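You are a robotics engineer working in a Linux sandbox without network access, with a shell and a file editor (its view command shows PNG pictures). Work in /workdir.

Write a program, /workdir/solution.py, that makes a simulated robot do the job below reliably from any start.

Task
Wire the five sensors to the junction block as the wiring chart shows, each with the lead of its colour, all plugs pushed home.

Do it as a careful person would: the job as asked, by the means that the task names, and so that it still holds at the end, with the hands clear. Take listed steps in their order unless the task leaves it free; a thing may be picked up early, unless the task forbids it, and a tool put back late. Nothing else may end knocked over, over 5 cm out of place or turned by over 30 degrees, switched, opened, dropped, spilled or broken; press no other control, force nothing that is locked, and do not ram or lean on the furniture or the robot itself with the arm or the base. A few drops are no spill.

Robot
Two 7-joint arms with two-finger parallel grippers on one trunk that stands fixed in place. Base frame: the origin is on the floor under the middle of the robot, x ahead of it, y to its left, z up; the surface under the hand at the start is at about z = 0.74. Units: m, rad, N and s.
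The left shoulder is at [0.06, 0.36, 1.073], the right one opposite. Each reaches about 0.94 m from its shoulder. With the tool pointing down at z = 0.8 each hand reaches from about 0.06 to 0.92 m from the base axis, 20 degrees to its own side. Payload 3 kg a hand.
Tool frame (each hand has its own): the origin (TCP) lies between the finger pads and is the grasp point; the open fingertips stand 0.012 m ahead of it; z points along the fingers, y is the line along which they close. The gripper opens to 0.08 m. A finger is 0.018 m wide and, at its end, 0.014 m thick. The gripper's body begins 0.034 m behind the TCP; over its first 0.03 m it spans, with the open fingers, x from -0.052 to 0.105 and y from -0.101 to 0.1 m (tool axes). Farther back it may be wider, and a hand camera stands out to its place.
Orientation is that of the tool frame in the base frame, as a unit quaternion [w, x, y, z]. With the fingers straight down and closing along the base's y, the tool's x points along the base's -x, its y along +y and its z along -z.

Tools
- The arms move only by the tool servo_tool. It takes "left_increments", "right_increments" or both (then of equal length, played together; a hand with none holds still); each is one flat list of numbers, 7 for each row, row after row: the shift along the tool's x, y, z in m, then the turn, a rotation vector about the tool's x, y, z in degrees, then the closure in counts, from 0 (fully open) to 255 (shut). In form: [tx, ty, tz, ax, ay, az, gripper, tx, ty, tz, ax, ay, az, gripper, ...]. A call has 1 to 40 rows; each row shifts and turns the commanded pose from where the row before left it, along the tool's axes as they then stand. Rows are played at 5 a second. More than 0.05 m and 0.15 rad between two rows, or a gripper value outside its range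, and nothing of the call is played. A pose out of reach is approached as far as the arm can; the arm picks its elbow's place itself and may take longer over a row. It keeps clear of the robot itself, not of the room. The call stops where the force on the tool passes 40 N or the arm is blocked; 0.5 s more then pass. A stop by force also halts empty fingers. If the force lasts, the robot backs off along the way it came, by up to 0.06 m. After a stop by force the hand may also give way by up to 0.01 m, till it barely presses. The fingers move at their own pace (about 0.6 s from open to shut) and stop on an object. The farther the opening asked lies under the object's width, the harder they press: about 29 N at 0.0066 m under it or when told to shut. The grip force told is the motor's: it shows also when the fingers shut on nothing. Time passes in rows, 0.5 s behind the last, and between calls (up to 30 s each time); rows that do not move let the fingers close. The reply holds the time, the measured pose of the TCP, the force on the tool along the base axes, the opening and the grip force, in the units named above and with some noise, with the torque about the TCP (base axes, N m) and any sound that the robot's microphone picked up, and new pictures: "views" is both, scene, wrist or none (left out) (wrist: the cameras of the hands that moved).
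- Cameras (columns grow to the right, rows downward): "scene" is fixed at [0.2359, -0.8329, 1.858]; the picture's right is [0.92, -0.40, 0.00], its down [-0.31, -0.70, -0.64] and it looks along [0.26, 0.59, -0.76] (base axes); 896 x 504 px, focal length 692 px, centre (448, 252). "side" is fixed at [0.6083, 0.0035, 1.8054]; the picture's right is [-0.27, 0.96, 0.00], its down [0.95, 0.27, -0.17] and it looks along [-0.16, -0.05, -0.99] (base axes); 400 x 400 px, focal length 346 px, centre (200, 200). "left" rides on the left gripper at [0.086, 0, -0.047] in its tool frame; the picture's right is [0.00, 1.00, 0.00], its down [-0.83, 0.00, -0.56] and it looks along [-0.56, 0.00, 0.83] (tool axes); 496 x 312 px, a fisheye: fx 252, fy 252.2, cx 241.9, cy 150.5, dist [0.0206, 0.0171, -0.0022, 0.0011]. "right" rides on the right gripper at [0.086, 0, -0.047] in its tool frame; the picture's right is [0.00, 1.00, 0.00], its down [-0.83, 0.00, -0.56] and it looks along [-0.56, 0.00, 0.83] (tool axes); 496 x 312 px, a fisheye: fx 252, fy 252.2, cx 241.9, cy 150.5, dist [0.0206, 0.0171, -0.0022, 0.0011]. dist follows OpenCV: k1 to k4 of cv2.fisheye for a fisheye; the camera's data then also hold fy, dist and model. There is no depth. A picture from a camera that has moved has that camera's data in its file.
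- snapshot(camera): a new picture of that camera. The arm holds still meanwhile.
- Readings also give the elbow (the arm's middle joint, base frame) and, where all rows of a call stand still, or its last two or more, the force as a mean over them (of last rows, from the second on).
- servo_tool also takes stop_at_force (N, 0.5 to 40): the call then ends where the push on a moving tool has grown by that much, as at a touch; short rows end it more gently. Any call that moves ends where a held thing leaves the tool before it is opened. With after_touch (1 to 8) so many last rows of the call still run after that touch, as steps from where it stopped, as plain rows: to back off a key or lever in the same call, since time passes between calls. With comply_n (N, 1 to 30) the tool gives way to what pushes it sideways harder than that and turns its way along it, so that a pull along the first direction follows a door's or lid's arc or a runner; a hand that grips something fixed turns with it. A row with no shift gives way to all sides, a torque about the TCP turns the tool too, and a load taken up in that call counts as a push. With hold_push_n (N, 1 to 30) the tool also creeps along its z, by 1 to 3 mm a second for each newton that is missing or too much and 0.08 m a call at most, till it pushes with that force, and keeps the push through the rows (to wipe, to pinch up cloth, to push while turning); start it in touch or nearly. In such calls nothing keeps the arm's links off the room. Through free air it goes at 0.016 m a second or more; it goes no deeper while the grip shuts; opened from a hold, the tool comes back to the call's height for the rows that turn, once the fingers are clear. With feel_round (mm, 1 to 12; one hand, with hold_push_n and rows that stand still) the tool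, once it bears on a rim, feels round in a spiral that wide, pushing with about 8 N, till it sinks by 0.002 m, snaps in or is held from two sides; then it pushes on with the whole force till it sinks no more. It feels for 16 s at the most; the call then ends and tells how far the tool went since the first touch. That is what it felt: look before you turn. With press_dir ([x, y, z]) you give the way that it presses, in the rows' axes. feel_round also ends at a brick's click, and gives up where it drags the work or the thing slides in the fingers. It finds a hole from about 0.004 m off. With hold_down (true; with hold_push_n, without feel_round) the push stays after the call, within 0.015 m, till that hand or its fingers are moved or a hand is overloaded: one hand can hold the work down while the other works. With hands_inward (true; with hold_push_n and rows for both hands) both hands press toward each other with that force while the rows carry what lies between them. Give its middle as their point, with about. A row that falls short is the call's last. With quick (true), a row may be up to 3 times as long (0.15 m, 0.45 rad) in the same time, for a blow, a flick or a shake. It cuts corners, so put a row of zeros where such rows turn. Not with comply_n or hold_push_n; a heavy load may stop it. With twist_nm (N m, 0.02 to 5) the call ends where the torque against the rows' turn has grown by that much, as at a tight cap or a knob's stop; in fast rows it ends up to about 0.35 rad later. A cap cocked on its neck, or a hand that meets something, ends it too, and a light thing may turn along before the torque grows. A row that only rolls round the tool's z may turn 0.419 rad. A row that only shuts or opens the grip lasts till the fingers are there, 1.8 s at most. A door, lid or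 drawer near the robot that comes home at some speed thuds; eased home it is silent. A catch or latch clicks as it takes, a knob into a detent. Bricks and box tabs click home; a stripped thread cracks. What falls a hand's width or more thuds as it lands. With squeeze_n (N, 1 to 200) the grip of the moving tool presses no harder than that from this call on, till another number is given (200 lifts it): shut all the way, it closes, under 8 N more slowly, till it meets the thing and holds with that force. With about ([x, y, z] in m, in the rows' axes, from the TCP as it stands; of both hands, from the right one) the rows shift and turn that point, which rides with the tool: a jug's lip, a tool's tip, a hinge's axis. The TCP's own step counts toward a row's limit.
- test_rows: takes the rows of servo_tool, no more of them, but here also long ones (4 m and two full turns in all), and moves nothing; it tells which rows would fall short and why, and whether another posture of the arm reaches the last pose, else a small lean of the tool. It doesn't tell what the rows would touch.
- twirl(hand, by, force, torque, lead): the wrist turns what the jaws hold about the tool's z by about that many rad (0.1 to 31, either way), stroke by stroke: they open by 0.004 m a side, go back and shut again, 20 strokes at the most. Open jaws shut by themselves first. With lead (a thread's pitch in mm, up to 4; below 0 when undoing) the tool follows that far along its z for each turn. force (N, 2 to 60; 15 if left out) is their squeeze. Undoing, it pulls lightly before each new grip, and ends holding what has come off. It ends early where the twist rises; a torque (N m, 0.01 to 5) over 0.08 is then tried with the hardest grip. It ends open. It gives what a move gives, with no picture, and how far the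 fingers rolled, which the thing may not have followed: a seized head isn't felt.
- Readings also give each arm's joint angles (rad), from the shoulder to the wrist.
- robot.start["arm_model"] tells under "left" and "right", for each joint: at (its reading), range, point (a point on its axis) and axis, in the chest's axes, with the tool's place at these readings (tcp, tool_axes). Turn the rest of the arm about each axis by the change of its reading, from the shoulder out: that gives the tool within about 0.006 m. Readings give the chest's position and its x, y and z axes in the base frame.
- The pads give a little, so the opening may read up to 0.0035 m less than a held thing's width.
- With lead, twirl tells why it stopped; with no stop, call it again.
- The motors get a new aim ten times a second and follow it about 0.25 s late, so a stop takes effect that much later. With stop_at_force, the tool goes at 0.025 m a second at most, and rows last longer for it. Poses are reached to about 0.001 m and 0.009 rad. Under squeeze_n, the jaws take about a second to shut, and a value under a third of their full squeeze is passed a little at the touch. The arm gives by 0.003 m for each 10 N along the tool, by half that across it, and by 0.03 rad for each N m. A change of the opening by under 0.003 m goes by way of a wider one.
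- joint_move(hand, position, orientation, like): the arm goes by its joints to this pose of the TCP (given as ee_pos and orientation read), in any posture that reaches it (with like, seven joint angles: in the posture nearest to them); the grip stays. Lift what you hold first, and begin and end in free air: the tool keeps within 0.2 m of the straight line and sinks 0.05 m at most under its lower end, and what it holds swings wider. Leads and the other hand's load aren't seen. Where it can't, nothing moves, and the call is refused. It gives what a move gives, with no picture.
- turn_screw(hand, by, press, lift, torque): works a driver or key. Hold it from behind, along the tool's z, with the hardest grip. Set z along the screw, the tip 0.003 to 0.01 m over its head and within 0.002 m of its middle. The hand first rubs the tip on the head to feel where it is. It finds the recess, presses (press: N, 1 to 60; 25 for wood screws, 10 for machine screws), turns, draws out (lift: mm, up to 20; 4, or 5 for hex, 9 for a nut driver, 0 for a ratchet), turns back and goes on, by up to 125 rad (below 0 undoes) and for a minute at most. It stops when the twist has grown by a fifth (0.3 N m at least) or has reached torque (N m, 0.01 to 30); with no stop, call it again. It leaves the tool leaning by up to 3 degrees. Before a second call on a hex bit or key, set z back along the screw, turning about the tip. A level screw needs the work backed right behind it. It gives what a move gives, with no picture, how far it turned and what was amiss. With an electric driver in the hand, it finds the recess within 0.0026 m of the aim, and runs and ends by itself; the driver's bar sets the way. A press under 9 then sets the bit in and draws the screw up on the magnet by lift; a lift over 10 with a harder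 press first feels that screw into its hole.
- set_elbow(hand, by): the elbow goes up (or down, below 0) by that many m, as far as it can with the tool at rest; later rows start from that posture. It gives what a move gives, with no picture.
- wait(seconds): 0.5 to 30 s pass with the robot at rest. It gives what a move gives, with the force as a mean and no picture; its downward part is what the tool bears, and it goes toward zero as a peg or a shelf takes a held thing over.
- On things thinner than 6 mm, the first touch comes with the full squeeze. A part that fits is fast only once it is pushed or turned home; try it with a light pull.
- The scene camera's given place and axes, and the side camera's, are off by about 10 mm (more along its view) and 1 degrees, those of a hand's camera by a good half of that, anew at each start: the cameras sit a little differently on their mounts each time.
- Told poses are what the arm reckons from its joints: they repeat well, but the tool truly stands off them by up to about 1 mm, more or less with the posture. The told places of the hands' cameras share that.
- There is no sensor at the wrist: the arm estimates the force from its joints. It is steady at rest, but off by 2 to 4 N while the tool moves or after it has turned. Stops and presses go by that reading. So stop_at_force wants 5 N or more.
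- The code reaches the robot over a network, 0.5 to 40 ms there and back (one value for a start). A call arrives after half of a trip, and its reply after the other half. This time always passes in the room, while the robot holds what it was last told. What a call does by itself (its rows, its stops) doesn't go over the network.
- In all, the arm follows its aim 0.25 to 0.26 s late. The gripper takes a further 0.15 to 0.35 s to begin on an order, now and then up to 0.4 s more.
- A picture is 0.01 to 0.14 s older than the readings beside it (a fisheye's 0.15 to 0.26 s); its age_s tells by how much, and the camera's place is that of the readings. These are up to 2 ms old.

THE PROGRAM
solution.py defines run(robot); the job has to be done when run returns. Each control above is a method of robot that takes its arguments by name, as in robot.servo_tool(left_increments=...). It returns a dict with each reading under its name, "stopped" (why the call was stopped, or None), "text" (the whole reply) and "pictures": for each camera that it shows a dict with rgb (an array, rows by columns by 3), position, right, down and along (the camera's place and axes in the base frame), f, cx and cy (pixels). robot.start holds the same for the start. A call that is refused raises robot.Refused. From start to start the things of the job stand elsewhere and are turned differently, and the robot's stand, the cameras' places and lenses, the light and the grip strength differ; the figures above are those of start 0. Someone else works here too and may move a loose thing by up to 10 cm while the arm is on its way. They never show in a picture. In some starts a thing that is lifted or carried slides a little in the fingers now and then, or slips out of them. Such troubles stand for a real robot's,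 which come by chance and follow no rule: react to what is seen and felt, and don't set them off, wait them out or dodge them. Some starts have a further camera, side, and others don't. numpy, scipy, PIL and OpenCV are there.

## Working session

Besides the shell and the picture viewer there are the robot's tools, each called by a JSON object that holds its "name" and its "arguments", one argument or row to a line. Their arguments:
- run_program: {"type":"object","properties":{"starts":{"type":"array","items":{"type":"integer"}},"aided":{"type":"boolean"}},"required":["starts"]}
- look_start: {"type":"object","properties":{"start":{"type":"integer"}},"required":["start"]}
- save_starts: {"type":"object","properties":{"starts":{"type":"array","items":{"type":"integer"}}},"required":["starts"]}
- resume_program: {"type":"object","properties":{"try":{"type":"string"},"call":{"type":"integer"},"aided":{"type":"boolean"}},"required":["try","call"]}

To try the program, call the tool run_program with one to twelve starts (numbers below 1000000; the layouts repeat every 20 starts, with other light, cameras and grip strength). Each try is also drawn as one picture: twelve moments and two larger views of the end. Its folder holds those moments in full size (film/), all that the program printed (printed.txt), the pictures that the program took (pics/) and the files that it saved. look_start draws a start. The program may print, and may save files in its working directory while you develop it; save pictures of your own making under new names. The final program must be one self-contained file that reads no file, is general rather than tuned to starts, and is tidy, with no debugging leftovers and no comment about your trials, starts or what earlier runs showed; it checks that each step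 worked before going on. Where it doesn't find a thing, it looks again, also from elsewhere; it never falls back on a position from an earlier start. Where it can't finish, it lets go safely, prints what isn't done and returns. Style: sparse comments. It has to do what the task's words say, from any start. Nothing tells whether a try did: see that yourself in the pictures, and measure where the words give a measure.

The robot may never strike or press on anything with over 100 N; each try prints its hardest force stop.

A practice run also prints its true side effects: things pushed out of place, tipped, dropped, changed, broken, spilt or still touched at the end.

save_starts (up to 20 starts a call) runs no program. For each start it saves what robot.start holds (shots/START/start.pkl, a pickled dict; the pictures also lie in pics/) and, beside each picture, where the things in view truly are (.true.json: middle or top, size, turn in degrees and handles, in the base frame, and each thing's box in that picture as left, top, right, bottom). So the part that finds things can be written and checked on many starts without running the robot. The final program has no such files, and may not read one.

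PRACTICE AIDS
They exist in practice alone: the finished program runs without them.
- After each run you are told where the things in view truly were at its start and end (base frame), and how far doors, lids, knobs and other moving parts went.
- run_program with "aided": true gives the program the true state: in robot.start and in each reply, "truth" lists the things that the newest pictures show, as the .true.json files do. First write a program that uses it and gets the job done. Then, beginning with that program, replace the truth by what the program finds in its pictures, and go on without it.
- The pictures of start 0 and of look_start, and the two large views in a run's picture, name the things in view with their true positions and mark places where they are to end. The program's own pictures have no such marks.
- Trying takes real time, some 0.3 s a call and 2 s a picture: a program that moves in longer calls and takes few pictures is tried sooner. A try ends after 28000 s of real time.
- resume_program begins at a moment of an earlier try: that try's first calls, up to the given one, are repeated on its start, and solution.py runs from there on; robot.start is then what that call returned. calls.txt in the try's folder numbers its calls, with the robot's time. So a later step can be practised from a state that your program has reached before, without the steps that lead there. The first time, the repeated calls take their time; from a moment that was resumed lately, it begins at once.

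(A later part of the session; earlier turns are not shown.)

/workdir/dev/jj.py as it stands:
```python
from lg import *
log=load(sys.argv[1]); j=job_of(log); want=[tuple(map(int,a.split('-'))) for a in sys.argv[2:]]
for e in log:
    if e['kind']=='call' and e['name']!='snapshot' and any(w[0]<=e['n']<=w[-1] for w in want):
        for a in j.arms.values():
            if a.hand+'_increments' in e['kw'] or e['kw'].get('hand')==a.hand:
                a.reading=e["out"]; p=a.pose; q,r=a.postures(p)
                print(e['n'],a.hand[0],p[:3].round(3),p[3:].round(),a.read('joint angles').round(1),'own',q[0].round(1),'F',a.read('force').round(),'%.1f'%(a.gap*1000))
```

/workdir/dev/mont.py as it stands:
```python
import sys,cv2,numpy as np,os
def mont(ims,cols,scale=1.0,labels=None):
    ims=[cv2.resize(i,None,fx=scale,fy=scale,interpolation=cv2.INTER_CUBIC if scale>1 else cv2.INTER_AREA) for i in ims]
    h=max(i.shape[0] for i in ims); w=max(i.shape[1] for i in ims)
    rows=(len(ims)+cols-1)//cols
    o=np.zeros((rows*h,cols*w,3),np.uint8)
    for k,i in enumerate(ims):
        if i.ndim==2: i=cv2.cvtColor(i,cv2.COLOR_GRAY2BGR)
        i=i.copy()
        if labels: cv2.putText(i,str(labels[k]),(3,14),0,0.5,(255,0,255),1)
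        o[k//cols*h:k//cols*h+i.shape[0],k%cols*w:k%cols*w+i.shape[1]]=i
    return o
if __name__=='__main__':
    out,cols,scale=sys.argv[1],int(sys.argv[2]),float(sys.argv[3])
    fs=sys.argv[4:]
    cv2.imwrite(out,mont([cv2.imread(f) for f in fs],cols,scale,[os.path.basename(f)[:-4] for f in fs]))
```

{"name": "resume_program", "arguments": {
  "try": "020_start11",
  "call": 484,
  "aided": true
}}

```text
start 11: the program crashed; ended at 1013 s after 24 calls; force stops 2, the hardest at 40 N; side effects: none; picture: runs/021_start11/film.png
truly, at the start (base frame, m): yellow lead middle [0.661, -0.45, 0.743]; yellow plug middle [0.586, -0.363, 0.747], turned -154.0 degrees; yellow plug middle [0.628, -0.34, 0.747], turned 31.0 degrees; orange lead middle [0.438, 0.263, 0.743]; orange plug middle [0.44, 0.149, 0.747], turned -172.0 degrees; orange plug middle [0.486, 0.16, 0.747], turned 120.0 degrees; green lead middle [0.642, 0.252, 0.743]; green plug middle [0.668, 0.14, 0.747], turned -159.0 degrees; green plug middle [0.711, 0.16, 0.747], turned -169.0 degrees; purple lead middle [0.544, -0.365, 0.743]; purple plug middle [0.528, -0.253, 0.747], turned 177.0 degrees; purple plug middle [0.576, -0.254, 0.747], turned -1.0 degrees; black lead middle [0.479, 0.134, 0.754]; black plug middle [0.433, 0.05, 0.747], turned -155.0 degrees; black plug middle [0.475, 0.073, 0.747], turned -152.0 degrees
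truly, at the end (base frame, m): yellow lead middle [0.621, 0.001, 0.896]; yellow plug middle [0.712, 0.02, 0.814], turned -154.0 degrees; yellow plug middle [0.532, -0.028, 0.787], turned -32.0 degrees; orange lead middle [0.649, -0.078, 0.882]; orange plug middle [0.582, -0.028, 0.787], turned -63.0 degrees; orange plug middle [0.712, -0.04, 0.813], turned -58.0 degrees; green lead middle [0.635, -0.17, 0.834]; green plug middle [0.532, -0.124, 0.787], turned -78.0 degrees; green plug middle [0.712, -0.1, 0.813], turned -59.0 degrees; purple lead middle [0.686, -0.076, 0.817]; purple plug middle [0.714, -0.162, 0.818], turned 127.0 degrees; purple plug middle [0.583, -0.075, 0.788], turned 2.0 degrees; black lead middle [0.68, -0.168, 0.828]; black plug middle [0.582, -0.172, 0.787], turned -158.0 degrees; black plug middle [0.712, -0.22, 0.813], turned 59.0 degrees; wiring chart middle [0.92, -0.15, 0.873], turned -80.0 degrees
Traceback (most recent call last):
  File "solution.py", line 1781, in run
    _run(REC)
    ~~~~^^^^^
  File "solution.py", line 1748, in run
    j.audit(); j.reseat(P,1); j.reseat(P,0); j.reseat(O,1); j.audit()
               ~~~~~~~~^^^^^
  File "solution.py", line 1653, in reseat
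    arm, home = self.take_standing(lead, end, held)
                ~~~~~~~~~~~~~~~~~~^^^^^^^^^^^^^^^^^
  File "solution.py", line 1648, in take_standing
    raise Setback(f'the hand got no hold of a seated plug of lead {lead.name}')
<run_path>.Setback: the hand got no hold of a seated plug of lead B4 to X2
```

```bash
cd /workdir/dev && cat ../runs/021_start11/out.txt | cut -c1-250 | tail -8; python3 jj.py 021_start11 1-24 | sed 's/own \[[^]]*\]//; s/  */ /g'; ls ../runs/021_start11/film; cat > fm.py <<'E'
from lg import *
F=sorted(glob.glob(f'/workdir/runs/{sys.argv[1]}/film/*')); I=[int(a) for a in sys.argv[2:]]
cv2.imwrite('../v/a.png',mont([cv2.imread(F[i])[40:340,170:570].copy() for i in I],3,1.0,[F[i].split('/')[-1] for i in I]))
E
python3 fm.py 021_start11 9 10 11
```

```text
0 t=0 survey [0 0 0 0] [ 0.5571 -0.1     0.0834] 0.7402423646426025 ['B1 to X5', 'B2 to X1', 'B3 to X7', 'B4 to X2', 'B5 to X4'] [([0.2, 0.4, 0.1]), ([-0.2, -0.4, -0.1])]
18 t=1001 audit y0+ 0.67 0.5 | y1+ 0.64 -0.5 | o0+ 0.66 0.0 | o1+ 0.54 0.5 | g0+ 0.68 -0.5 | g1+ 0.58 1.0 | p0+ 0.60 0.0 | p1+ 0.70 2.0 | b0+ 0.60 0.0 | b1+ 0.62 0.0
18 t=1001 insertion right [245. -30.] 0.9
18 t=1001 insertion left [115. -30.] 0.9
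   [22 t=1010] heard: pop | stopped in row 1 (left hand): the force on the tool passed its limit at 40 N (the readings are from after the stop); the commanded pose is now the measured one
1 r [ 0.432 -0.155 0.95 ] [185. -32. 0.] [ 2.8 0.4 -2.3 2.9 -0.4 -0. 0.9] F [ 2. 1. -2.] 80.0
3 r [ 0.499 -0.283 0.951] [230. -32. 0.] [ 2. 0.6 -1.9 2.7 1.5 0.9 -1.9] F [ 2. 1. -2.] 80.0
5 r [ 0.512 -0.291 0.951] [235. -32. -0.] [ 1.9 0.5 -1.9 2.6 1.4 0.9 -1.9] F [ 3. 2. -2.] 80.0
7 r [ 0.524 -0.299 0.95 ] [240. -32. -0.] [ 1.8 0.4 -1.8 2.6 1.4 0.9 -2. ] F [ 3. 0. -2.] 80.0
9 r [ 0.552 -0.681 1.048] [180. -0. -0.] [ 0.7 0.7 -1.5 1.9 0.7 1.2 -1.1] F [ 3. 2. -4.] 80.0
10 r [ 0.552 -0.681 1.048] [181. -0. -0.] [-0.6 0.1 -0. 2. 0. 1.1 -0.6] F [ 4. 2. -2.] 80.0
11 l [ 0.435 -0.045 0.949] [175. -32. -0.] [-0.9 -0.4 1.8 2.5 -0.1 0.2 1. ] F [ 1. 0. -4.] 80.0
13 l [ 0.435 -0.028 0.951] [170. -32. -0.] [-0.9 -0.4 1.7 2.5 -0.2 0.1 0.9] F [ 2. -0. -1.] 80.0
15 l [0.511 0.091 0.95 ] [125. -32. 0.] [-2.1 -0. 2.7 2.5 1.2 0.2 -1.5] F [0. 0. 0.] 80.0
17 l [0.585 0.122 0.95 ] [100. -32. 0.] [-2.1 -0.2 2.4 2.2 1.1 0.7 -1.9] F [-1. 1. 1.] 80.0
19 l [ 0.694 -0.12 0.951] [115. -30. 0.] [-2. -0.8 2.5 1.4 1.1 0.8 -1.1] F [ 0. -0. -0.] 26.5
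20 l [ 0.7 -0.133 0.876] [115. -30. -0.] [-2. -1. 2.5 1.3 1.2 0.7 -1.2] F [ 1. -1. -0.] 26.5
21 l [ 0.711 -0.156 0.833] [115. -30. 0.] [-2.1 -1.2 2.4 1.1 1.3 0.8 -1.1] F [1. 2. 6.] 26.9
22 l [ 0.711 -0.156 0.833] [115. -30. 0.] [-2.1 -1.2 2.4 1.2 1.3 0.7 -1.2] F [-4. -1. 1.] 20.7
23 l [ 0.711 -0.155 0.833] [115. -30. -0.] [-2.1 -1.2 2.4 1.2 1.3 0.8 -1.2] F [-1. 2. 1.] 25.8
24 l [ 0.693 -0.121 0.949] [115. -30. -0.] [-1.9 -0.9 2.3 1.4 1.2 0.8 -1.2] F [-1. -1. -1.] 25.8
00_0s.png
01_35s.png
02_57s.png
03_118s.png
04_170s.png
05_224s.png
06_327s.png
07_412s.png
08_573s.png
09_794s.png
10_884s.png
11_1013s.png
```

View /workdir/v/a.png

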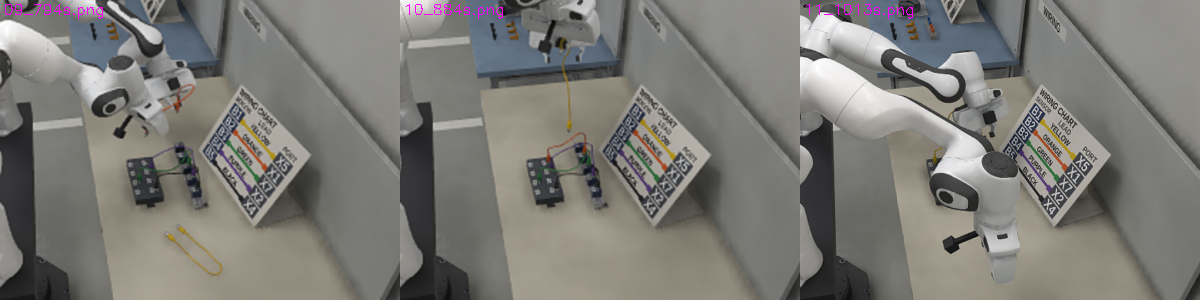

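```bash
cd /workdir/dev && ls && wc -l parts/* && cat build.py hook.py dbg.py ed.py mkres.py
```

```text
au.py
base.py
build.py
cam.py
dbg.py
dg.py
e.py
ed.py
exp1.py
exp2.py
exp3.py
exp4.py
fm.py
hook.py
jj.py
lay.py
lg.py
mkres.py
mont.py
o.py
o.sh
parts
parts_v1
parts_v2
pj.py
q.py
res.py
show.py
sol.py
t.py
t2.py
t3.py
t4.py
t5.py
t6.py
t7.py
zz.py
  247 parts/p1.py
  224 parts/p2.py
  244 parts/p3.py
  174 parts/p4.py
   85 parts/p5.py
  188 parts/p6.py
  568 parts/p7.py
 1730 total
import sys,glob
src=''.join(open(f).read() for f in sorted(glob.glob('/workdir/dev/parts/p*.py')))
open('/workdir/dev/sol.py','w').write(src)
if len(sys.argv)==1: src=''.join(l for l in src.splitlines(True) if not l.strip().startswith('debug('))
for a in sys.argv[1:]: src+=open('/workdir/dev/'+a).read()
open('/workdir/solution.py','w').write(src)
compile(src,'s','exec')


# ---- development recorder
import pickle as _pk
_log = open('log.pkl', 'wb')
_txt = open('out.txt', 'w')
import builtins as _b
def print(*a, **k): _b.print(" ".join(map(str, a)).replace("array", "").replace("np.float64", ""), file=_txt, flush=True)
def note(kind, **kw):
    _pk.dump(dict(kind=kind, **kw), _log); _log.flush()
class _Rec:
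    def __init__(s, r): s.r = r; s.start = r.start; s.Refused = r.Refused; s.n = 0; s.last = {}; s.truth = None; s.pic = 0
    def __getattr__(s, name):
        f = getattr(s.r, name)
        def g(**kw):
            try: out = f(**kw)
            except s.Refused as e: print('REFUSED', name, str(e)[:150]); raise
            s.n += 1
            if 'time' in out: s.last = {k: v for k, v in out.items() if k not in ('pictures', 'truth', 'text')}
            if out.get('truth'): s.truth = out['truth']
            extra = [l for l in out['text'].split('\n') if not l.startswith(('left_', 'right_', 'chest', 'time', 'taken', 'left joints', 'right joints', 'the left tool', 'the right tool', 'stops so')) and 'it sank and' not in l]
            if name == 'set_elbow': extra = ['elbow']
            if extra: print('   [%d t=%.0f]' % (s.n, s.last.get('time', 0)), ' | '.join(extra).replace('out of reach, approached as far as the arm can', 'SHORT')[:260])
            note('call', n=s.n, name=name, kw={k: (len(v) // 7 if k.endswith('increments') else v) for k, v in kw.items()}, out={k: v for k, v in out.items() if k != 'text'}, extra=extra, last=s.last)
            return out
        return g
_run = run
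def run(robot):
    global REC
    np.set_printoptions(suppress=True, precision=4, linewidth=200)
    note('start', start={k: v for k, v in robot.start.items() if k != 'pictures'})
    REC = _Rec(robot)
    _run(REC)
NAMES = ['yellow', 'orange', 'green', 'purple', 'black']
_AUD = []
def _true(colour, fresh=False):
    if fresh and REC.truth: REC.snapshot(camera='scene')
    return np.array([x['centre'] for x in (REC.truth or []) if x['name'] == NAMES[colour] + ' plug']).reshape(-1, 3)
def _mm(v): return np.round(np.asarray(v) * 1000, 1)
def _loc(p): return _mm((p - _JOB.block.at([0, 0]) + 0.032 * UP) @ spin(UP, np.radians(_JOB.block.place[2]))).round()
def _err(p, T): return _mm(p - T[np.argmin(length(T - p))]) if len(T) else ''
def debug(kind, *a):
    global _JOB, _LEAD, _CAL
    t = '%d t=%.0f' % (REC.n, REC.last.get('time', 0))
    if kind == 'survey':
        _JOB = j = a[0]
        print(t, 'survey', np.round((_CAL,) + a[1:], 2), j.block.place, j.block.floor, [l.name for l in j.leads], [_mm(x.mount[6:]) for x in j.arms.values()])
        note('cal', mounts={x.hand: x.mount for x in j.arms.values()}, block=j.block.place, rail=j.rail.place, floor=j.block.floor, chart=j.chart.place, inks=j.inks)
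    elif kind == 'calibrated': _CAL = a[0]
    elif kind == 'plugs':
        _LEAD = a[0]
        print(t, '== plugs', NAMES[a[0].colour], a[0].seated, *[('%.2f' % p.score, _loc(p.centre), 'dip %.0f' % -np.degrees(np.arcsin(p.axis[2])), _err(p.centre, _true(a[0].colour))) for p in a[1]])
    elif kind == 'grasps':
        print(t, 'grasps', *['%s %s cost %.1f along %.0f gap %.0f ang %s |' % (g.arm.hand, 'ready' if g.hold.ready else 'CABLE %.2f' % g.hold.slack if g.hold.slack else 'PLUG', g.cost, 1000 * (g.pose[:3] - g.piece.centre) @ g.piece.axis, 1000 * g.gap, np.round([g.pose[3], wrap(g.pose[3] - bearing(g.piece.axis)), g.pose[4]])) for g in a[0]])
    elif kind == 'down' and not a[2]: pass
    elif kind == 'dangling':
        print(t, kind, '%.2f' % a[1].score, 'off', _mm(a[1].centre - a[2]).round(), 'sw %.0f tilt %.0f@%.0f' % (1000 * a[3], np.degrees(np.arccos(-a[1].axis[2])), bearing(a[1].axis) % 360))
        note('dangling', n=REC.n, colour=a[0].colour, near=a[2], centre=a[1].centre, score=a[1].score)
    elif kind == 'catching':
        if REC.truth:
            a[1].look(); p = a[1].pose; T = (_true(a[0].colour) - p[:3]) @ spin(UP, np.radians(p[3]))
            print(t, kind, *_mm(T[length(T) < 0.1]).round())
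    elif kind == 'releasing': print(t, kind, a[0].read('force').round(), a[1].read('force').round())
    elif kind in ('down', 'again', 'pushed'):
        print(t, kind, _mm((a[0].pose - a[1])[:3]), a[0].read('force'), a[2])
    elif kind == 'closed': print(t, kind, _mm(a[0].gap), a[0].read('grip_force'))
    elif kind == 'hang':
        T = _true(a[0].colour, True); p = a[1].pose
        print(t, kind, _loc(p[:3]), *_mm((T - p[:3]) @ spin(UP, np.radians(p[3]))).round())
    elif kind == 'held':
        p = a[1].pose; R = axes_of(p); h = a[2]; T = (_true(a[0].colour) - p[:3]) @ R
        print(t, kind, '%.2f' % h.score, 'along %.1f under %.1f tilt %.1f' % (-1000 * h.centre @ h.axis, 1000 * h.centre @ np.cross(h.axis, [0, 1, 0]), np.degrees(np.arctan2(h.axis[2], h.axis[0]))), _err(h.centre, T), _mm(a[1].gap))
        note('held', n=REC.n, colour=a[0].colour, pose=p, gap=a[1].gap, centre=h.centre, axis=h.axis, score=h.score)
    elif kind == 'hover':
        T = _true(_LEAD.colour, True); want = a[2] + SEAT * UP + (a[0].pose - a[1])[:3]
        tilt = [x['tilt'] for x in (REC.truth or []) if x['name'].endswith('plug') and length(x['centre'] - want) < 0.02]
        print(t, kind, _err(want, T), tilt, a[3])
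    elif kind == 'setback':
        print(t, 'SETBACK', NAMES[a[1].colour], *[_loc(q) for q in _true(a[1].colour, True)], 'hands', *[(_loc(x.pose[:3]), _mm(x.gap)) for x in a[0].arms.values()])
    elif kind == 'aside': print(t, kind, _loc(a[0][:3]), a[0][3:].round(), '%.1f level %.2f' % (a[1], a[2] - 0.74))
    elif kind == 'audit': _AUD.append('%s%d%s %.2f %.1f' % (NAMES[a[0].colour][0], a[1], '+' if a[0].seated[a[1]] else '-', a[2], 1000 * a[3]))
    elif kind == 'audited': print(t, 'audit', ' | '.join(_AUD)); _AUD.clear()
    elif kind == 'end':
        j = a[0]
        _b.print(t, 'seated', sum(sum(l.seated) for l in a[0].leads), 'tries', [l.tries for l in a[0].leads]); print(t, 'END', sum(sum(l.seated) for l in a[0].leads), t)
    else: print(t, kind, *a)
def sub(f,a,b):
    f=f if '.' in f else '/workdir/dev/parts/%s.py'%f
    s=open(f).read(); assert s.count(a)==1,(f,a,s.count(a)); open(f,'w').write(s.replace(a,b))
def cut(f,a,z,b):
    f=f if '.' in f else '/workdir/dev/parts/%s.py'%f
    s=open(f).read(); assert s.count(a)==1,(f,a,s.count(a)); i=s.index(a); k=s.index(z,i+1) if z else len(s); open(f,'w').write(s[:i]+b+s[k:])
"""mkres.py RUN SEATED(5 digits 0..3) 'code' : build a solution that goes on in RUN with its calibration."""
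from lg import *
import os
log=load(sys.argv[1]); c=[x for x in log if x['kind']=='cal'][0]
s=f'''

def run(robot):
    j = Job(robot)
    mounts = { {k:v.tolist() for k,v in c['mounts'].items()} }
    for a in j.arms.values():
        a.mount[:] = mounts[a.hand]; a.closure = 255 if a.read('grip_force') > 10 else round(255 * (1 - min(a.gap / OPEN, 1)))
        a.hold = Hold(a.has_plug, 0 if a.has_plug else 0.05) if a.closure == 255 else None
    j.block.place, j.rail.place, j.chart.place, j.inks = map(np.array, {[c[k].tolist() for k in ('block','rail','chart','inks')]})
    j.block.floor = j.rail.floor = {float(c['floor'])}
    j.room = Room(j.block, j.rail, j.chart)
    j.leads = [Lead(i, 'B%d to X%d' % (i + 1, p + 1), j.block.sockets()[p], j.rail.sockets()[i]) for i, p in enumerate((4, 0, 6, 1, 3))]
    for l, k in zip(j.leads, '{sys.argv[2]}'): l.seated = [bool(int(k) & 1), bool(int(k) & 2)]
    debug('calibrated', 0); debug('survey', j, 0, 0, 0)
    globals()['_LEAD'] = j.leads[0]
    j.survey = lambda *a: None
    Y, O, G, P, B = j.leads; L, R = j.arms[1], j.arms[-1]
'''+''.join('    '+l+'\n' for l in sys.argv[3].split('\n'))
open('res.py','w').write(s); os.system('python3 build.py res.py hook.py dbg.py')
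```

```bash
cd /workdir/dev && cat parts/p7*
```

```text
TRIES = 12


class Job:
    def __init__(self, robot):
        self.drive = Drive(robot)
        self.arms = {arm.side: arm for arm in (Arm(self.drive, hand) for hand in ('right', 'left'))}
        self.block, self.rail, self.chart = junction_block(), sensor_rail(), Chart()
        self.room = self.inks = None
        self.leads, self.tables = [], {}

    def taken(self):
        return [socket for lead in self.leads for socket in lead.taken()]

    # moving and looking

    def go(self, ways, **options):
        stop = self.drive.move(ways, **options)
        self.check_holds()
        if stop:
            raise Setback(f'a move ended early: {stop}')

    def holders(self):
        return [arm for arm in self.arms.values() if arm.hold]

    def check_holds(self):
        lost = [arm for arm in self.holders() if arm.gap < 0.0008]
        slid = [arm for arm in self.holders() if arm.hold.ready and not arm.has_plug]
        for arm in slid:
            arm.hold = Hold(False)
        for arm in lost:
            arm.hold = None
            arm.jaws(LOOSE, 2)
        if lost or slid:
            raise Setback('the lead has slipped')

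    def margin(self, poses):
        boxes = HAND + finger_boxes(OPEN)
        arches = [lead.headroom(placed(boxes, poses)).min(1) + 0.015 for lead in self.leads if all(lead.seated)]
        return np.min([self.room.clearance(poses, boxes)] + arches, 0)

    def route(self, arm, goal):
        """A way to a pose that is as high as it has to be."""
        start, goal = arm.pose, arm.unwound(goal)
        way = []
        for lift in np.arange(0, 0.36, 0.03) if self.room else ():
            level = min(start[2], goal[2]) + lift
            way = [raised(pose, level) for pose in (start, goal)]
            if self.margin(way_through(way, 16)).min() > 0.02:
                break
        return way + [goal]

    def travel(self, arm, goal, **options):
        if arm.move(*self.route(arm, goal), **options):
            self.park(arm)
            self.go({arm: self.route(arm, goal)}, **options)

    def park(self, arm):
        rest = arm.rest
        for _ in range(3):
            if length(arm.pose[:3] - rest[:3]) < 0.01 or not arm.move(*self.route(arm, rest)):
                return arm.straighten(0.4)
            pose = arm.pose
            arm.move(shifted(pose * [1, 1, 1, 1, 0.6, 0.6], 0.04 * UP + 0.03 * unit(rest[:3] - pose[:3])))
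        if arm.pose[2] > BENCH_Z + 0.2:
            arm.swing(rest)

    def look(self, arm, target, distance, heading, pitch, roll=0):
        offsets = grid((0, 0.04, 0.08, 0.13), np.arange(-80, 81, 20), np.arange(-45, 16, 15), [0])
        poses = arm.unwound(viewpoint(target, distance + offsets[:, 0], offsets[:, 1:] + [heading, pitch, roll]))
        cost = length(offsets / [0.05, 30, 20, 1])
        cost += 3 * shortfall(self.room.ease(arm, poses), 0.25) + 12 * shortfall(self.margin(poses), 0.04)
        self.travel(arm, poses[np.argmin(cost)], rest=1)
        view = arm.look()
        return view if self.inks is None else paint(view, self.inks)

    def side_of(self, point):
        return 1 if (point - self.block.at([0, 0])) @ self.block.left > 0 else -1

    def scan(self, target, distance):
        arm = self.arms[self.side_of(target)]
        self.park(self.arms[-arm.side])
        arm.jaws(OPEN)
        return [self.look(arm, target, distance, self.room.heading + 180 + 60 * arm.side, pitch, roll * arm.side)
                for pitch, roll in ((15, -17), (15, 17), (42, 0))]

    # the survey

    def find_fixtures(self, arm, shift):
        """Look for block, rail and chart from high above; returns the view of the last two."""
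        block, rail, chart = self.block, self.rail, self.chart
        self.park(self.arms[-arm.side])
        self.travel(arm, viewpoint(np.array([0.6, shift, BENCH_Z + 0.02]), 0.38, [180, 20, 0]), rest=1)
        if block.find(arm.look(), [0.6, shift, 0], 0.25) < 0.3:
            raise Setback('the junction block is not in sight')
        angles = grid([block.place[2] + 180], np.arange(-10, -31, -5), [0])
        poses = arm.unwound(viewpoint(block.at([0.25, shift / 3]) + 0.06 * UP, 0.38, angles))
        self.travel(arm, poses[np.argmax(np.minimum(arm.postures(poses)[1], 0.2))], rest=1)
        view = arm.look()
        if rail.find(view, block.beyond(0.16), 0.08) < 0.35 or chart.find(view, rail.beyond(0.1)) < 0.15:
            raise Setback('the sensors or the chart are not in sight')
        self.room = Room(block, rail, chart)
        return view

    def read_chart(self, views):
        """Learn from the chart which lead goes where; the views show the sockets' labels."""
        block, rail, chart = self.block, self.rail, self.chart
        middle, facing = chart.at([0, 0.15])[0], chart.place[2] + 180
        for arm, distance in itertools.product((self.arms[1], self.arms[-1]), (0.34, 0.42)):
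            self.park(self.arms[-arm.side])
            view = self.look(arm, middle, distance, facing, -20)
            value = chart.find(view, rail.beyond(0.1))
            if value < 0.4 or not chart.readable(view):
                debug('chart', value, chart.readable(view))
                continue
            sensors, first = match_tags(chart.tags(view, 0), rail, views)
            ports, second = match_tags(chart.tags(view, 1), block, views)
            if min(first, second) > 0.7:
                self.room, self.inks = Room(block, rail, chart), chart.inks(view)
                self.leads = [Lead(row, f'B{sensor + 1} to X{port + 1}', block.sockets()[port], rail.sockets()[sensor])
                              for row, (sensor, port) in enumerate(zip(sensors, ports))]
                debug('survey', self, value, first, second)
                return
        raise Setback('the wiring chart cannot be read')

    def survey(self, arm, shift):
        block, rail = self.block, self.rail
        views, scans = [self.find_fixtures(arm, shift)], []
        middle, facing = block.at([0.06, 0]), block.place[2] + 180
        for arm in self.arms.values():
            self.park(self.arms[-arm.side])
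            views += [self.look(arm, *spot) for spot in (
                (block.at([0, 0]), 0.15, facing, 20), (rail.at([-0.02, 0]), 0.17, facing, 10),
                (middle, 0.24, facing - arm.side * 85, 0), (middle, 0.3, facing, -15),
                (middle, 0.24, facing + arm.side * 75, -10))]
            scans.append(self.scan(block.at([0.02, 0.25 * arm.side]), 0.3))
        mounts = {arm.hand: arm.mount.copy() for arm in self.arms.values()}
        error = calibrate(views, [block, rail], mounts)
        debug('calibrated', error)
        if error > 0.4:
            raise Setback('the labels of the sockets are not seen well enough')
        for arm in self.arms.values():
            arm.mount = mounts[arm.hand]
        self.read_chart(views)
        for scan in scans:
            for view in scan:
                view.remount(mounts[view.hand])
                paint(view, self.inks)
            for lead in self.leads:
                plugs, cable = lead.seen_in(scan, self.room)
                if sum(plug.score for plug in plugs) > sum(plug.score for plug in lead.plugs):
                    lead.plugs, lead.cable = plugs, cable

    # the order of the leads

    def insertion_cost(self, lead, end, arm, before):
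        if (lead, end, arm) not in self.tables:
            way = Insertion(self.room, arm, held_plug(), lead.sockets[end], end)
            self.tables[lead, end, arm] = way.base, {other: sum(map(way.crowding, other.sockets)) for other in self.leads}
        base, crowding = self.tables[lead, end, arm]
        return np.min(base + sum(crowding[other] for other in before if other is not lead))

    def wiring_cost(self, lead, arm, before):
        """The cost of a lead if this arm serves its sensor and the other one its port."""
        return (self.insertion_cost(lead, SENSOR, arm, before)
                + self.insertion_cost(lead, PORT, self.arms[-arm.side], before))

    def choose(self):
        """The lead to go on with: the first of the order that leaves the hands the most room."""
        def total(order):
            return sum(min(self.wiring_cost(lead, arm, done + list(order[:i])) for arm in self.arms.values())
                       for i, lead in enumerate(order))

        done = [lead for lead in self.leads if all(lead.seated)]
        left = [lead for lead in self.leads if not all(lead.seated) and lead.tries < TRIES]
        if not left:
            return None
        order = min(itertools.permutations(left), key=lambda order: total(order) - 1000 * any(order[0].seated))
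        debug('order', [l.name[:2] for l in order], '%.1f' % total(order))
        return order[0]

    # handling a lead

    def locate(self, lead):
        """Look where the lead was, then farther afield; notes what lies round it too."""
        block = self.block
        was = np.mean([plug.centre for plug in lead.plugs], 0) if lead.plugs else block.at([0, 0])
        side = self.side_of(was)
        places = [(was, 0.24)] + [(block.at([0.02, y * side]), 0.3) for y in (0.25, 0.01, -0.25)]
        best = (-1, None, None)
        for target, distance in places:
            for _ in range(2):
                views = self.scan(target, distance)
                plugs, cable = lead.seen_in(views, self.room)
                middle = np.median([plug.centre for plug in plugs] or (cable if len(cable) > 40 else [target]), 0)
                if length((middle - target)[:2]) < 0.09:
                    break
                target, distance = middle, 0.22
            best = max(best, (1000 * sum(plug.score for plug in plugs) + 0.1 * len(cable), views, (plugs, cable)), key=lambda b: b[0])
            if plugs:
                break
        _, views, (lead.plugs, lead.cable) = best
        debug('plugs', lead, lead.plugs)
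        around = [other.seen_in(views, self.room) if other is not lead else (lead.plugs, lead.cable) for other in self.leads]
        for other, (plugs, cable) in zip(self.leads, around):
            if len(plugs) == other.seated.count(False):
                other.plugs, other.cable = plugs, cable
        return [plug for plugs, _ in around for plug in plugs], np.concatenate([cable for _, cable in around])

    def plan_grasp(self, lead):
        plugs, cables = self.locate(lead)
        plugs += [Plug(socket + SEAT * UP, -UP) for socket in self.taken()]
        arms = self.arms.values()
        grasps = cable_grasps(Clutter(self.room, plugs, cables), lead, arms)
        for plug in lead.plugs:
            own = np.r_[lead.cable[cKDTree(plug.at(np.linspace(-0.04, TIP, 30))).query(lead.cable)[0] < 0.011],
                        cables[cKDTree(plug.at(np.linspace(0.012, TIP, 8))).query(cables)[0] < 0.008], [plug.centre]]
            clutter = Clutter(self.room, [other for other in plugs if other is not plug], cables)
            grasps += plug_grasps(clutter, plug, own, arms)
        for grasp in grasps:
            grasp.cost += 2 * (grasp.arm.side != self.side_of(grasp.pose[:3]))
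            grasp.cost += sum(5 * shortfall(length((grasp.pose - pose) / ([0.04] * 3 + [60] * 3)), 1) for pose in lead.tried)
        grasps.sort(key=lambda grasp: grasp.cost)
        debug('grasps', grasps[:1] + [g for g in grasps if g.hold.ready][:1])
        if not grasps or grasps[0].cost > HOPELESS:
            raise Setback(f'lead {lead.name} is out of sight or out of reach')
        return grasps[0]

    def follow(self, lead, grasp):
        """Look from just above the grasp, and move it along if the lead has shifted a little."""
        view, piece, pose = paint(grasp.arm.look(), self.inks), grasp.piece, grasp.pose

        def moved(x):
            return piece.centre + x * [1, 1, 0], spin(UP, np.radians(x[..., 2])) @ piece.axis

        def score(x, spread=0.001):
            if grasp.hold.slack:
                return cable_score(view, lead.colour, *moved(x)) - 30 * length(x[:, :2]) - np.abs(x[:, 2]) / 100
            return outline_score([view], lead.colour, *moved(x), spread) / piece.score - 5 * length(x[:, :2])

        changes = grid(*[np.arange(-0.014, 0.015, 0.002)] * 2, np.arange(-24, 25, 6))
        change, value = climb(score, changes[np.argmax(score(changes, 0.002))], (0.001, 0.001, 2), 3)
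        debug('recheck', change, '%.2f' % value)
        place = moved(change)[0] + spin(UP, np.radians(change[2])) @ (pose[:3] - piece.centre)
        grasp.pose = np.r_[place, pose[3] + change[2], pose[4:]]
        before, after = self.room.clearance(np.array([pose, grasp.pose]), HAND + finger_boxes(grasp.gap), bench=False)
        if value < 0.6 or after < min(before - 0.002, 0.002):
            raise Setback(f'lead {lead.name} has moved')

    def pick(self, lead, grasp):
        arm = grasp.arm
        lead.tried.append(grasp.pose)
        self.park(self.arms[-arm.side])
        arm.jaws(grasp.gap)
        self.travel(arm, shifted(grasp.pose, 0.04 * UP), rest=1)
        arm.raise_elbow()
        self.follow(lead, grasp)
        pose = grasp.pose
        self.go({arm: [shifted(pose, 0.018 * UP)]})
        stop = arm.move(pose, speed=0.015, stop_at_force=7)
        debug('down', arm, pose, stop)
        if not stop or arm.pose[2] < pose[2] + 0.003:
            arm.jaws(0, 3)
            debug('closed', arm)
            if 0.0008 < arm.gap < 0.006 if grasp.hold.slack else arm.has_plug:
                arm.hold = grasp.hold
                return self.go({arm: [shifted(pose, 0.04 * UP)]}, speed=0.08)
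            arm.jaws(grasp.gap, 2)
        arm.move(shifted(pose, 0.06 * UP), speed=0.08)
        raise Setback(f'the hand got no hold of lead {lead.name}')

    # handing a lead from one hand to the other

    def aloft(self, arm, aside, height, pitch, turn=65):
        """A pose in the free air over the block, with the back of the hand toward the other arm."""
        x, y, _ = self.block.at([0.02, 0])
        return arm.unwound([np.clip(x, 0.54, 0.61), y / 3 + aside * arm.side, self.room.floor + height,
                            180 - turn * arm.side, pitch, 0])

    def perch(self, arm):
        """The pose from which an arm lets the lead hang, and about where the far plug then is."""
        pose = self.aloft(arm, 0.18, 0.6, -15, (55, 5, 100)[arm.hold.turns % 3])
        drop = 0.31 if arm.hold.ready else min(0.345, 0.37 - arm.hold.slack)
        return pose, pose[:3] - 0.06 * toward(pose[3]) - drop * UP

    def hoist(self, arm):
        """Lift the lead as straight up as the arm can, and carry it to the perch."""
        start, (perch, _) = arm.pose, self.perch(arm)
        if length((start - perch) / ([0.005] * 3 + [3] * 3)) < 1:
            return
        self.park(self.arms[-arm.side])
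        low = raised(start, self.room.floor + 0.15)
        tops = [raised(top, self.room.floor + height) for top in way_through([low, perch], 5) for height in (0.54, 0.46)]
        ease = [self.room.ease(arm, way_through([low, top, perch], 5)).min() for top in tops]
        self.go({arm: [low, tops[np.argmax(np.minimum(ease, 0.15))], perch]}, speed=0.1, calm=True)
        arm.straighten(1.1)

    def sight(self, lead, holder):
        """The hanging plug and its swing, from pairs of pictures half a swing apart."""
        arm, (_, near) = self.arms[-holder.side], self.perch(holder)
        arm.jaws(OPEN)
        for distance, pitch, turns in 2 * ((0.28, -20, (40, 95)), (0.3, -27, (95, 50)), (0.26, -34, (55, 100))):
            views, pitch = [], max(pitch - 60 * holder.hold.slack, -40)
            for turn in turns:
                self.travel(arm, viewpoint(near, distance, [180 - turn * arm.side, pitch, 0]), rest=1)
                views.append(arm.look())
                time.sleep(0.5)
                views.append(arm.look())
            self.check_holds()
            plug, swing = find_dangling([paint(view, self.inks) for view in views], lead.colour, near)
            debug('dangling', lead, plug, near, swing)
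            if plug.score > max(0.42 - 4 * swing, 0.25):
                return plug, swing
        self.put_down(lead)
        raise Setback(f'no plug of lead {lead.name} hangs from the hand')

    def catch(self, lead, holder):
        """Take the hanging plug with the free hand; a swinging lead is stilled by its cable first."""
        arm = self.arms[-holder.side]
        for attempt in range(6):
            self.hoist(holder)
            plug, swing = self.sight(lead, holder)
            still = swing < 0.004 + 0.001 * attempt
            pose, cost = catching_pose(self.room, arm, plug if still else Plug(plug.at(-0.04), -UP))
            debug('catch', arm.hand[0], pose[3:].round(), '%.1f' % cost)
            if still and cost > 3 + attempt:
                holder.hold.turns += 1
                continue
            self.go({arm: [shifted(pose, distance * toward(pose[3])) for distance in (0.08, 0.03)]}, speed=0.12)
            self.go({arm: [pose]}, speed=0.02, rest=4)
            debug('catching', lead, arm)
            arm.jaws(0, 4)
            if still and arm.has_plug:
                arm.hold = Hold()
                holder.hold.slack += max(plug.centre[2] - self.perch(holder)[1][2], 0)
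                return
            self.release(arm)
        raise Setback(f'the hand keeps missing the hanging plug of lead {lead.name}')

    def release(self, arm):
        pose, arm.hold = arm.pose, None
        arm.jaws(0.02, 6)
        arm.jaws(OPEN, 1)
        self.go({arm: [shifted(pose, 0.07 * toward(pose[3]))]}, speed=0.04)

    def abreast(self):
        """Ways for both hands to one height, with the lead slack between them."""
        apart = np.clip(0.3 - max(arm.hold.slack for arm in self.holders()), 0.15, 0.22)
        return {arm: [self.aloft(arm, apart / 2, 0.4, -35)] for arm in self.holders()}

    def hand_over(self, arm):
        """Take this arm's end down to where it would hang from the other hand, and let go of it."""
        holder, ways = self.arms[-arm.side], self.abreast()
        perch, near = self.perch(holder)
        pose = self.aloft(arm, 0, 0, GRIP_TILT - 90)
        pose[:3] = near + (0.02 + min(1.4 * arm.hold.slack, 0.14)) * UP + 0.015 * toward(pose[3])
        self.go({holder: ways[holder] + [perch], arm: ways[arm] + [pose]}, speed=0.12, rest=2)
        debug('releasing', arm, holder)
        self.release(arm)

    def put_down(self, lead):
        """Lay whatever the hands hold on the bench beside the block."""
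        if len(self.holders()) == 2:
            self.hand_over(min(self.holders(), key=lambda arm: arm.pose[2]))
        for arm in self.holders():
            self.park(self.arms[-arm.side])
            if lead.taken():
                spots = [lead.taken()[0] + [0, 0, 0.2], lead.taken()[0] + [-0.06, 0.25 * arm.side, 0.05]]
            else:
                self.hoist(arm)
                spots = [self.block.at([x, y * arm.side]) + z * UP for x, y, z in ((0.05, 0.22, 0.32), (0.08, 0.44, 0.07))]
            way = arm.unwound([[*spot, 180 - 80 * arm.side, 15, 0] for spot in spots])
            self.go({arm: way}, speed=0.1, calm=True)
            self.let_go(arm)

    def let_go(self, arm):
        """Open the hand as low down as it gets."""
        pose, arm.hold = arm.pose, None
        way = way_through([pose, shifted(pose, (self.room.floor - pose[2]) * UP)], 40)
        blocked = np.argmax(self.room.clearance(way, HAND + finger_boxes(LOOSE)) < 0.012)
        arm.move(way[max(blocked - 1, 0)], stop_at_force=6)
        arm.jaws(LOOSE, 2)
        arm.move(shifted(arm.pose, 0.08 * UP), speed=0.08)

    # plugging in

    def showing(self, lead, arm):
        """Two poses in which an arm shows a plug, well within the lead's length, and one to look at it from."""
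        other, facing = self.arms[-arm.side], self.room.heading + 180
        turn, rise = grid(np.arange(-60, 61, 15), (60, 53, 46)).T
        spots = lead.sockets[SENSOR] + 0.255 * toward(facing + turn, -rise)
        eyes = spots + 0.19 * toward(facing + 90 * arm.side, -38)
        poses = [arm.unwound(pose_with(0 * UP, spots, [facing - 15 * arm.side, -10, 32 * arm.side])),
                 arm.unwound(pose_with(0 * UP, spots, [facing + 18 * arm.side, -10, 24 * arm.side])),
                 other.unwound(pose_with(CAMERA_AT, eyes, [facing, 18, 45 * other.side]))]
        cost = np.abs(turn) / 100 - rise / 20
        cost += sum(5 * shortfall(self.room.ease(one, its), 0.35) for one, its in zip((arm, arm, other), poses))
        return [its[np.argmin(cost)] for its in poses]

    def inspect(self, lead, arm, ways):
        """Show a held plug to both hands' cameras, going there by these ways; returns it in tool axes."""
        other, (*poses, lookout) = self.arms[-arm.side], self.showing(lead, arm)
        self.go({arm: ways[arm] + [poses[0]], other: ways[other] + [lookout]}, speed=0.12)
        arm.raise_elbow()
        other.raise_elbow()
        views = []
        for pose in poses:
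            self.go({arm: [pose]}, rest=1)
            views += [paint(one.look(), self.inks) for one in (arm, other)]
            views[-1].hide(finger_boxes(arm.gap), arm.pose[:3], axes_of(arm.pose), 3)
            for view in views[-2:]:
                view.refer_to(arm.pose)
        held = fit_held(views, lead.colour)
        debug('held', lead, arm, held)
        return held

    def home_pose(self, arm, held, socket, end):
        way = Insertion(self.room, arm, held, socket, end)
        cost = way.base + sum(way.crowding(other) for other in self.taken() if other is not socket)
        debug('insertion', arm.hand, way.poses[np.argmin(cost), 3:5].round(), '%.1f' % cost.min())
        return way.poses[np.argmin(cost)], cost.min()

    def escort(self, arm, home, socket):
        """Where the other hand keeps the far end while this arm is at a socket."""
        other = self.arms[-arm.side]
        turn, radius, pitch = grid(np.arange(30, 101, 10), (0.15, 0.18), (-20, 0)).T
        heading = self.room.heading + 180 - turn * other.side
        poses = other.unwound(np.c_[socket + radius[:, None] * toward(heading) + 0.21 * UP, heading, pitch, 0 * pitch])
        hand = np.concatenate([corners(HAND) @ axes_of(pose).T + pose[:3] for pose in (home, drawn_back(home))])
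        cost = (10 * shortfall(distance_to(poses, HAND + finger_boxes(LOOSE), hand), 0.06) + np.abs(turn - 60) / 40
                + 5 * shortfall(self.room.ease(other, poses), 0.3) + 10 * shortfall(self.margin(poses), 0.04) + 10 * radius)
        return poses[np.argmin(cost)]

    def insert(self, lead, arm, end):
        other, socket = self.arms[-arm.side], lead.sockets[end]
        held = self.inspect(lead, arm, self.abreast() if other.hold else {
            one: [raised(one.pose, self.room.floor + 0.27)] for one in (arm, other)})
        home, cost = self.home_pose(arm, held, socket, end)
        arm.hold.uses += 1
        arm.hold.ready = arm.hold.uses < 4 and lies_well(held) and cost < HOPELESS / 2
        if not arm.hold.ready:
            raise Setback(f'a plug of lead {lead.name} lies badly in the hand')
        aside = self.escort(arm, home, socket) if other.hold else self.aloft(other, 0.4, 0.34, 0, 30)
        self.go({arm: [drawn_back(home, 0.08, 0.1)], other: [aside]}, speed=0.15)
        self.go({arm: [drawn_back(home), shifted(home, 0.03 * UP)]}, speed=0.1)
        stop = arm.move(shifted(home, 0.011 * UP), speed=0.025, stop_at_force=8)
        debug('hover', arm, home, socket, stop)
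        arm.stay(5, hold_push_n=18, feel_round=4, press_dir=held.axis.tolist())
        debug('pushed', arm, home, stop)
        if not self.drive.heard('snap') and arm.pose[2] < home[2] + 0.005:
            arm.move(at_height(home, arm.pose[2]), speed=0.03)
            arm.stay(8, hold_push_n=22, press_dir=held.axis.tolist())
            debug('again', arm, home, stop)
        if not self.drive.heard('snap'):
            self.go({arm: [shifted(home, 0.03 * UP), drawn_back(home)]}, speed=0.08)
            raise Setback(f'a plug of lead {lead.name} did not go in')
        lead.seated[end], arm.hold = True, None
        arm.move(at_height(home, arm.pose[2]), speed=0.03)
        self.leave(arm, home)

    def leave(self, arm, home):
        arm.jaws(LOOSE, 2)
        self.go({arm: [drawn_back(home, 0.05, 0.003), drawn_back(home)]}, speed=0.08)

    def take_standing(self, lead, end, held):
        """Shut a free hand on a plug in its socket; returns that arm and its pose."""
        socket = lead.sockets[end]
        ways = {arm: self.home_pose(arm, held, socket, end) for arm in self.arms.values() if not arm.hold}
        arm = min(ways, key=lambda arm: ways[arm][1])
        other, (home, _) = self.arms[-arm.side], ways[arm]
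        if other.hold:
            self.park(arm)
            pose = self.escort(arm, home, socket)
            self.go({other: [at_height(other.pose, pose[2]), pose]}, speed=0.12)
        else:
            self.park(other)
        arm.jaws(LOOSE)
        self.travel(arm, drawn_back(home))
        self.go({arm: [drawn_back(home, 0.05, 0.003)]}, speed=0.08)
        if not all(arm.move(home, stop_at_force=10) for _ in range(2)):
            arm.jaws(0, 3)
            lead.seated[end] = arm.gap > 0.008
        if not arm.has_plug:
            self.leave(arm, home)
            raise Setback(f'the hand got no hold of a seated plug of lead {lead.name}')
        return arm, home

    def reseat(self, lead, end):
        held = held_plug(60, 0.016, 0.004)
        arm, home = self.take_standing(lead, end, held)
        debug('again', arm, home, 'before')
        arm.stay(8, hold_push_n=22, press_dir=held.axis.tolist())
        debug('again', arm, home, 'after')
        arm.move(home, speed=0.03)
        self.leave(arm, home)

    def unplug(self, lead):
        """Take the seated plug of a half-wired lead out again, so that the lead can hang."""
        end = lead.seated.index(True)
        arm, home = self.take_standing(lead, end, held_plug())
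        popped = self.drive.popped
        arm.move(shifted(home, 0.03 * UP), speed=0.02)
        lead.seated[end], self.drive.popped = not arm.has_plug or arm.pose[2] < home[2] + 0.015, popped
        if lead.seated[end]:
            self.leave(arm, arm.pose)
            raise Setback(f'a plug of lead {lead.name} did not come out')
        arm.hold = Hold()
        self.go({arm: [drawn_back(home)]}, speed=0.08)

    def advance(self, lead):
        """Take the next step with a lead, by what the hands have of it."""
        holders = sorted(self.holders(), key=lambda arm: (arm.hold.ready, arm.pose[2]))
        wired = [other for other in self.leads if any(other.seated)]
        if any(lead.seated) and holders and holders[0].hold.ready:
            self.insert(lead, holders[0], lead.seated.index(False))
        elif any(lead.seated):
            self.unplug(lead)
        elif not holders:
            self.pick(lead, self.plan_grasp(lead))
        elif len(holders) == 1:
            self.catch(lead, holders[0])
        elif not holders[0].hold.ready:
            self.hand_over(holders[0])
        else:
            self.insert(lead, min(holders, key=lambda arm: self.wiring_cost(lead, arm, wired)), SENSOR)

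    def wire(self, lead):
        for arm in self.arms.values():
            self.park(arm)
        while not all(lead.seated) and lead.tries < TRIES:
            if not worked(self.advance, lead):
                debug('setback', self, lead)
                lead.tries += 1
        if not any(worked(self.put_down, lead) for _ in range(4)):
            for arm in self.holders():
                self.let_go(arm)

    def audit(self):
        """Look at all sockets and note which of them hold their plug."""
        views, self.drive.popped = [], False
        for arm in self.arms.values():
            self.park(self.arms[-arm.side])
            arm.jaws(OPEN)
            views += [self.look(arm, self.block.at([0.06, 0.04 * arm.side]) + 0.02 * UP, 0.28,
                                self.room.heading + 180 - turn * arm.side, -32) for turn in (5, 30, 55, 80)]
        for lead, end in itertools.product(self.leads, (0, 1)):
            score, rise = fit_standing(views, lead.colour, lead.sockets[end])
            debug('audit', lead, end, score, rise)
            lead.seated[end] = lead.seated[end] and score > 0.25 and rise < 0.0045
        debug('audited', self)

    def work(self):
        """Returns what isn't done."""
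        if any(worked(self.survey, self.arms[side], shift) for side, shift in ((-1, 0), (1, 0.15), (-1, -0.15))):
            while lead := self.choose():
                self.wire(lead)
                if self.drive.popped or not self.choose():
                    any(worked(self.audit) for _ in range(2))
        debug('end', self)
        for arm in self.arms.values():
            self.park(arm)
        return [f'lead {lead.name}' for lead in self.leads if not all(lead.seated)] if self.leads else ['all five leads']


def run(robot):
    undone = Job(robot).work()
    print('Not done: ' + ', '.join(undone) if undone else 'All five sensors are wired.')
```

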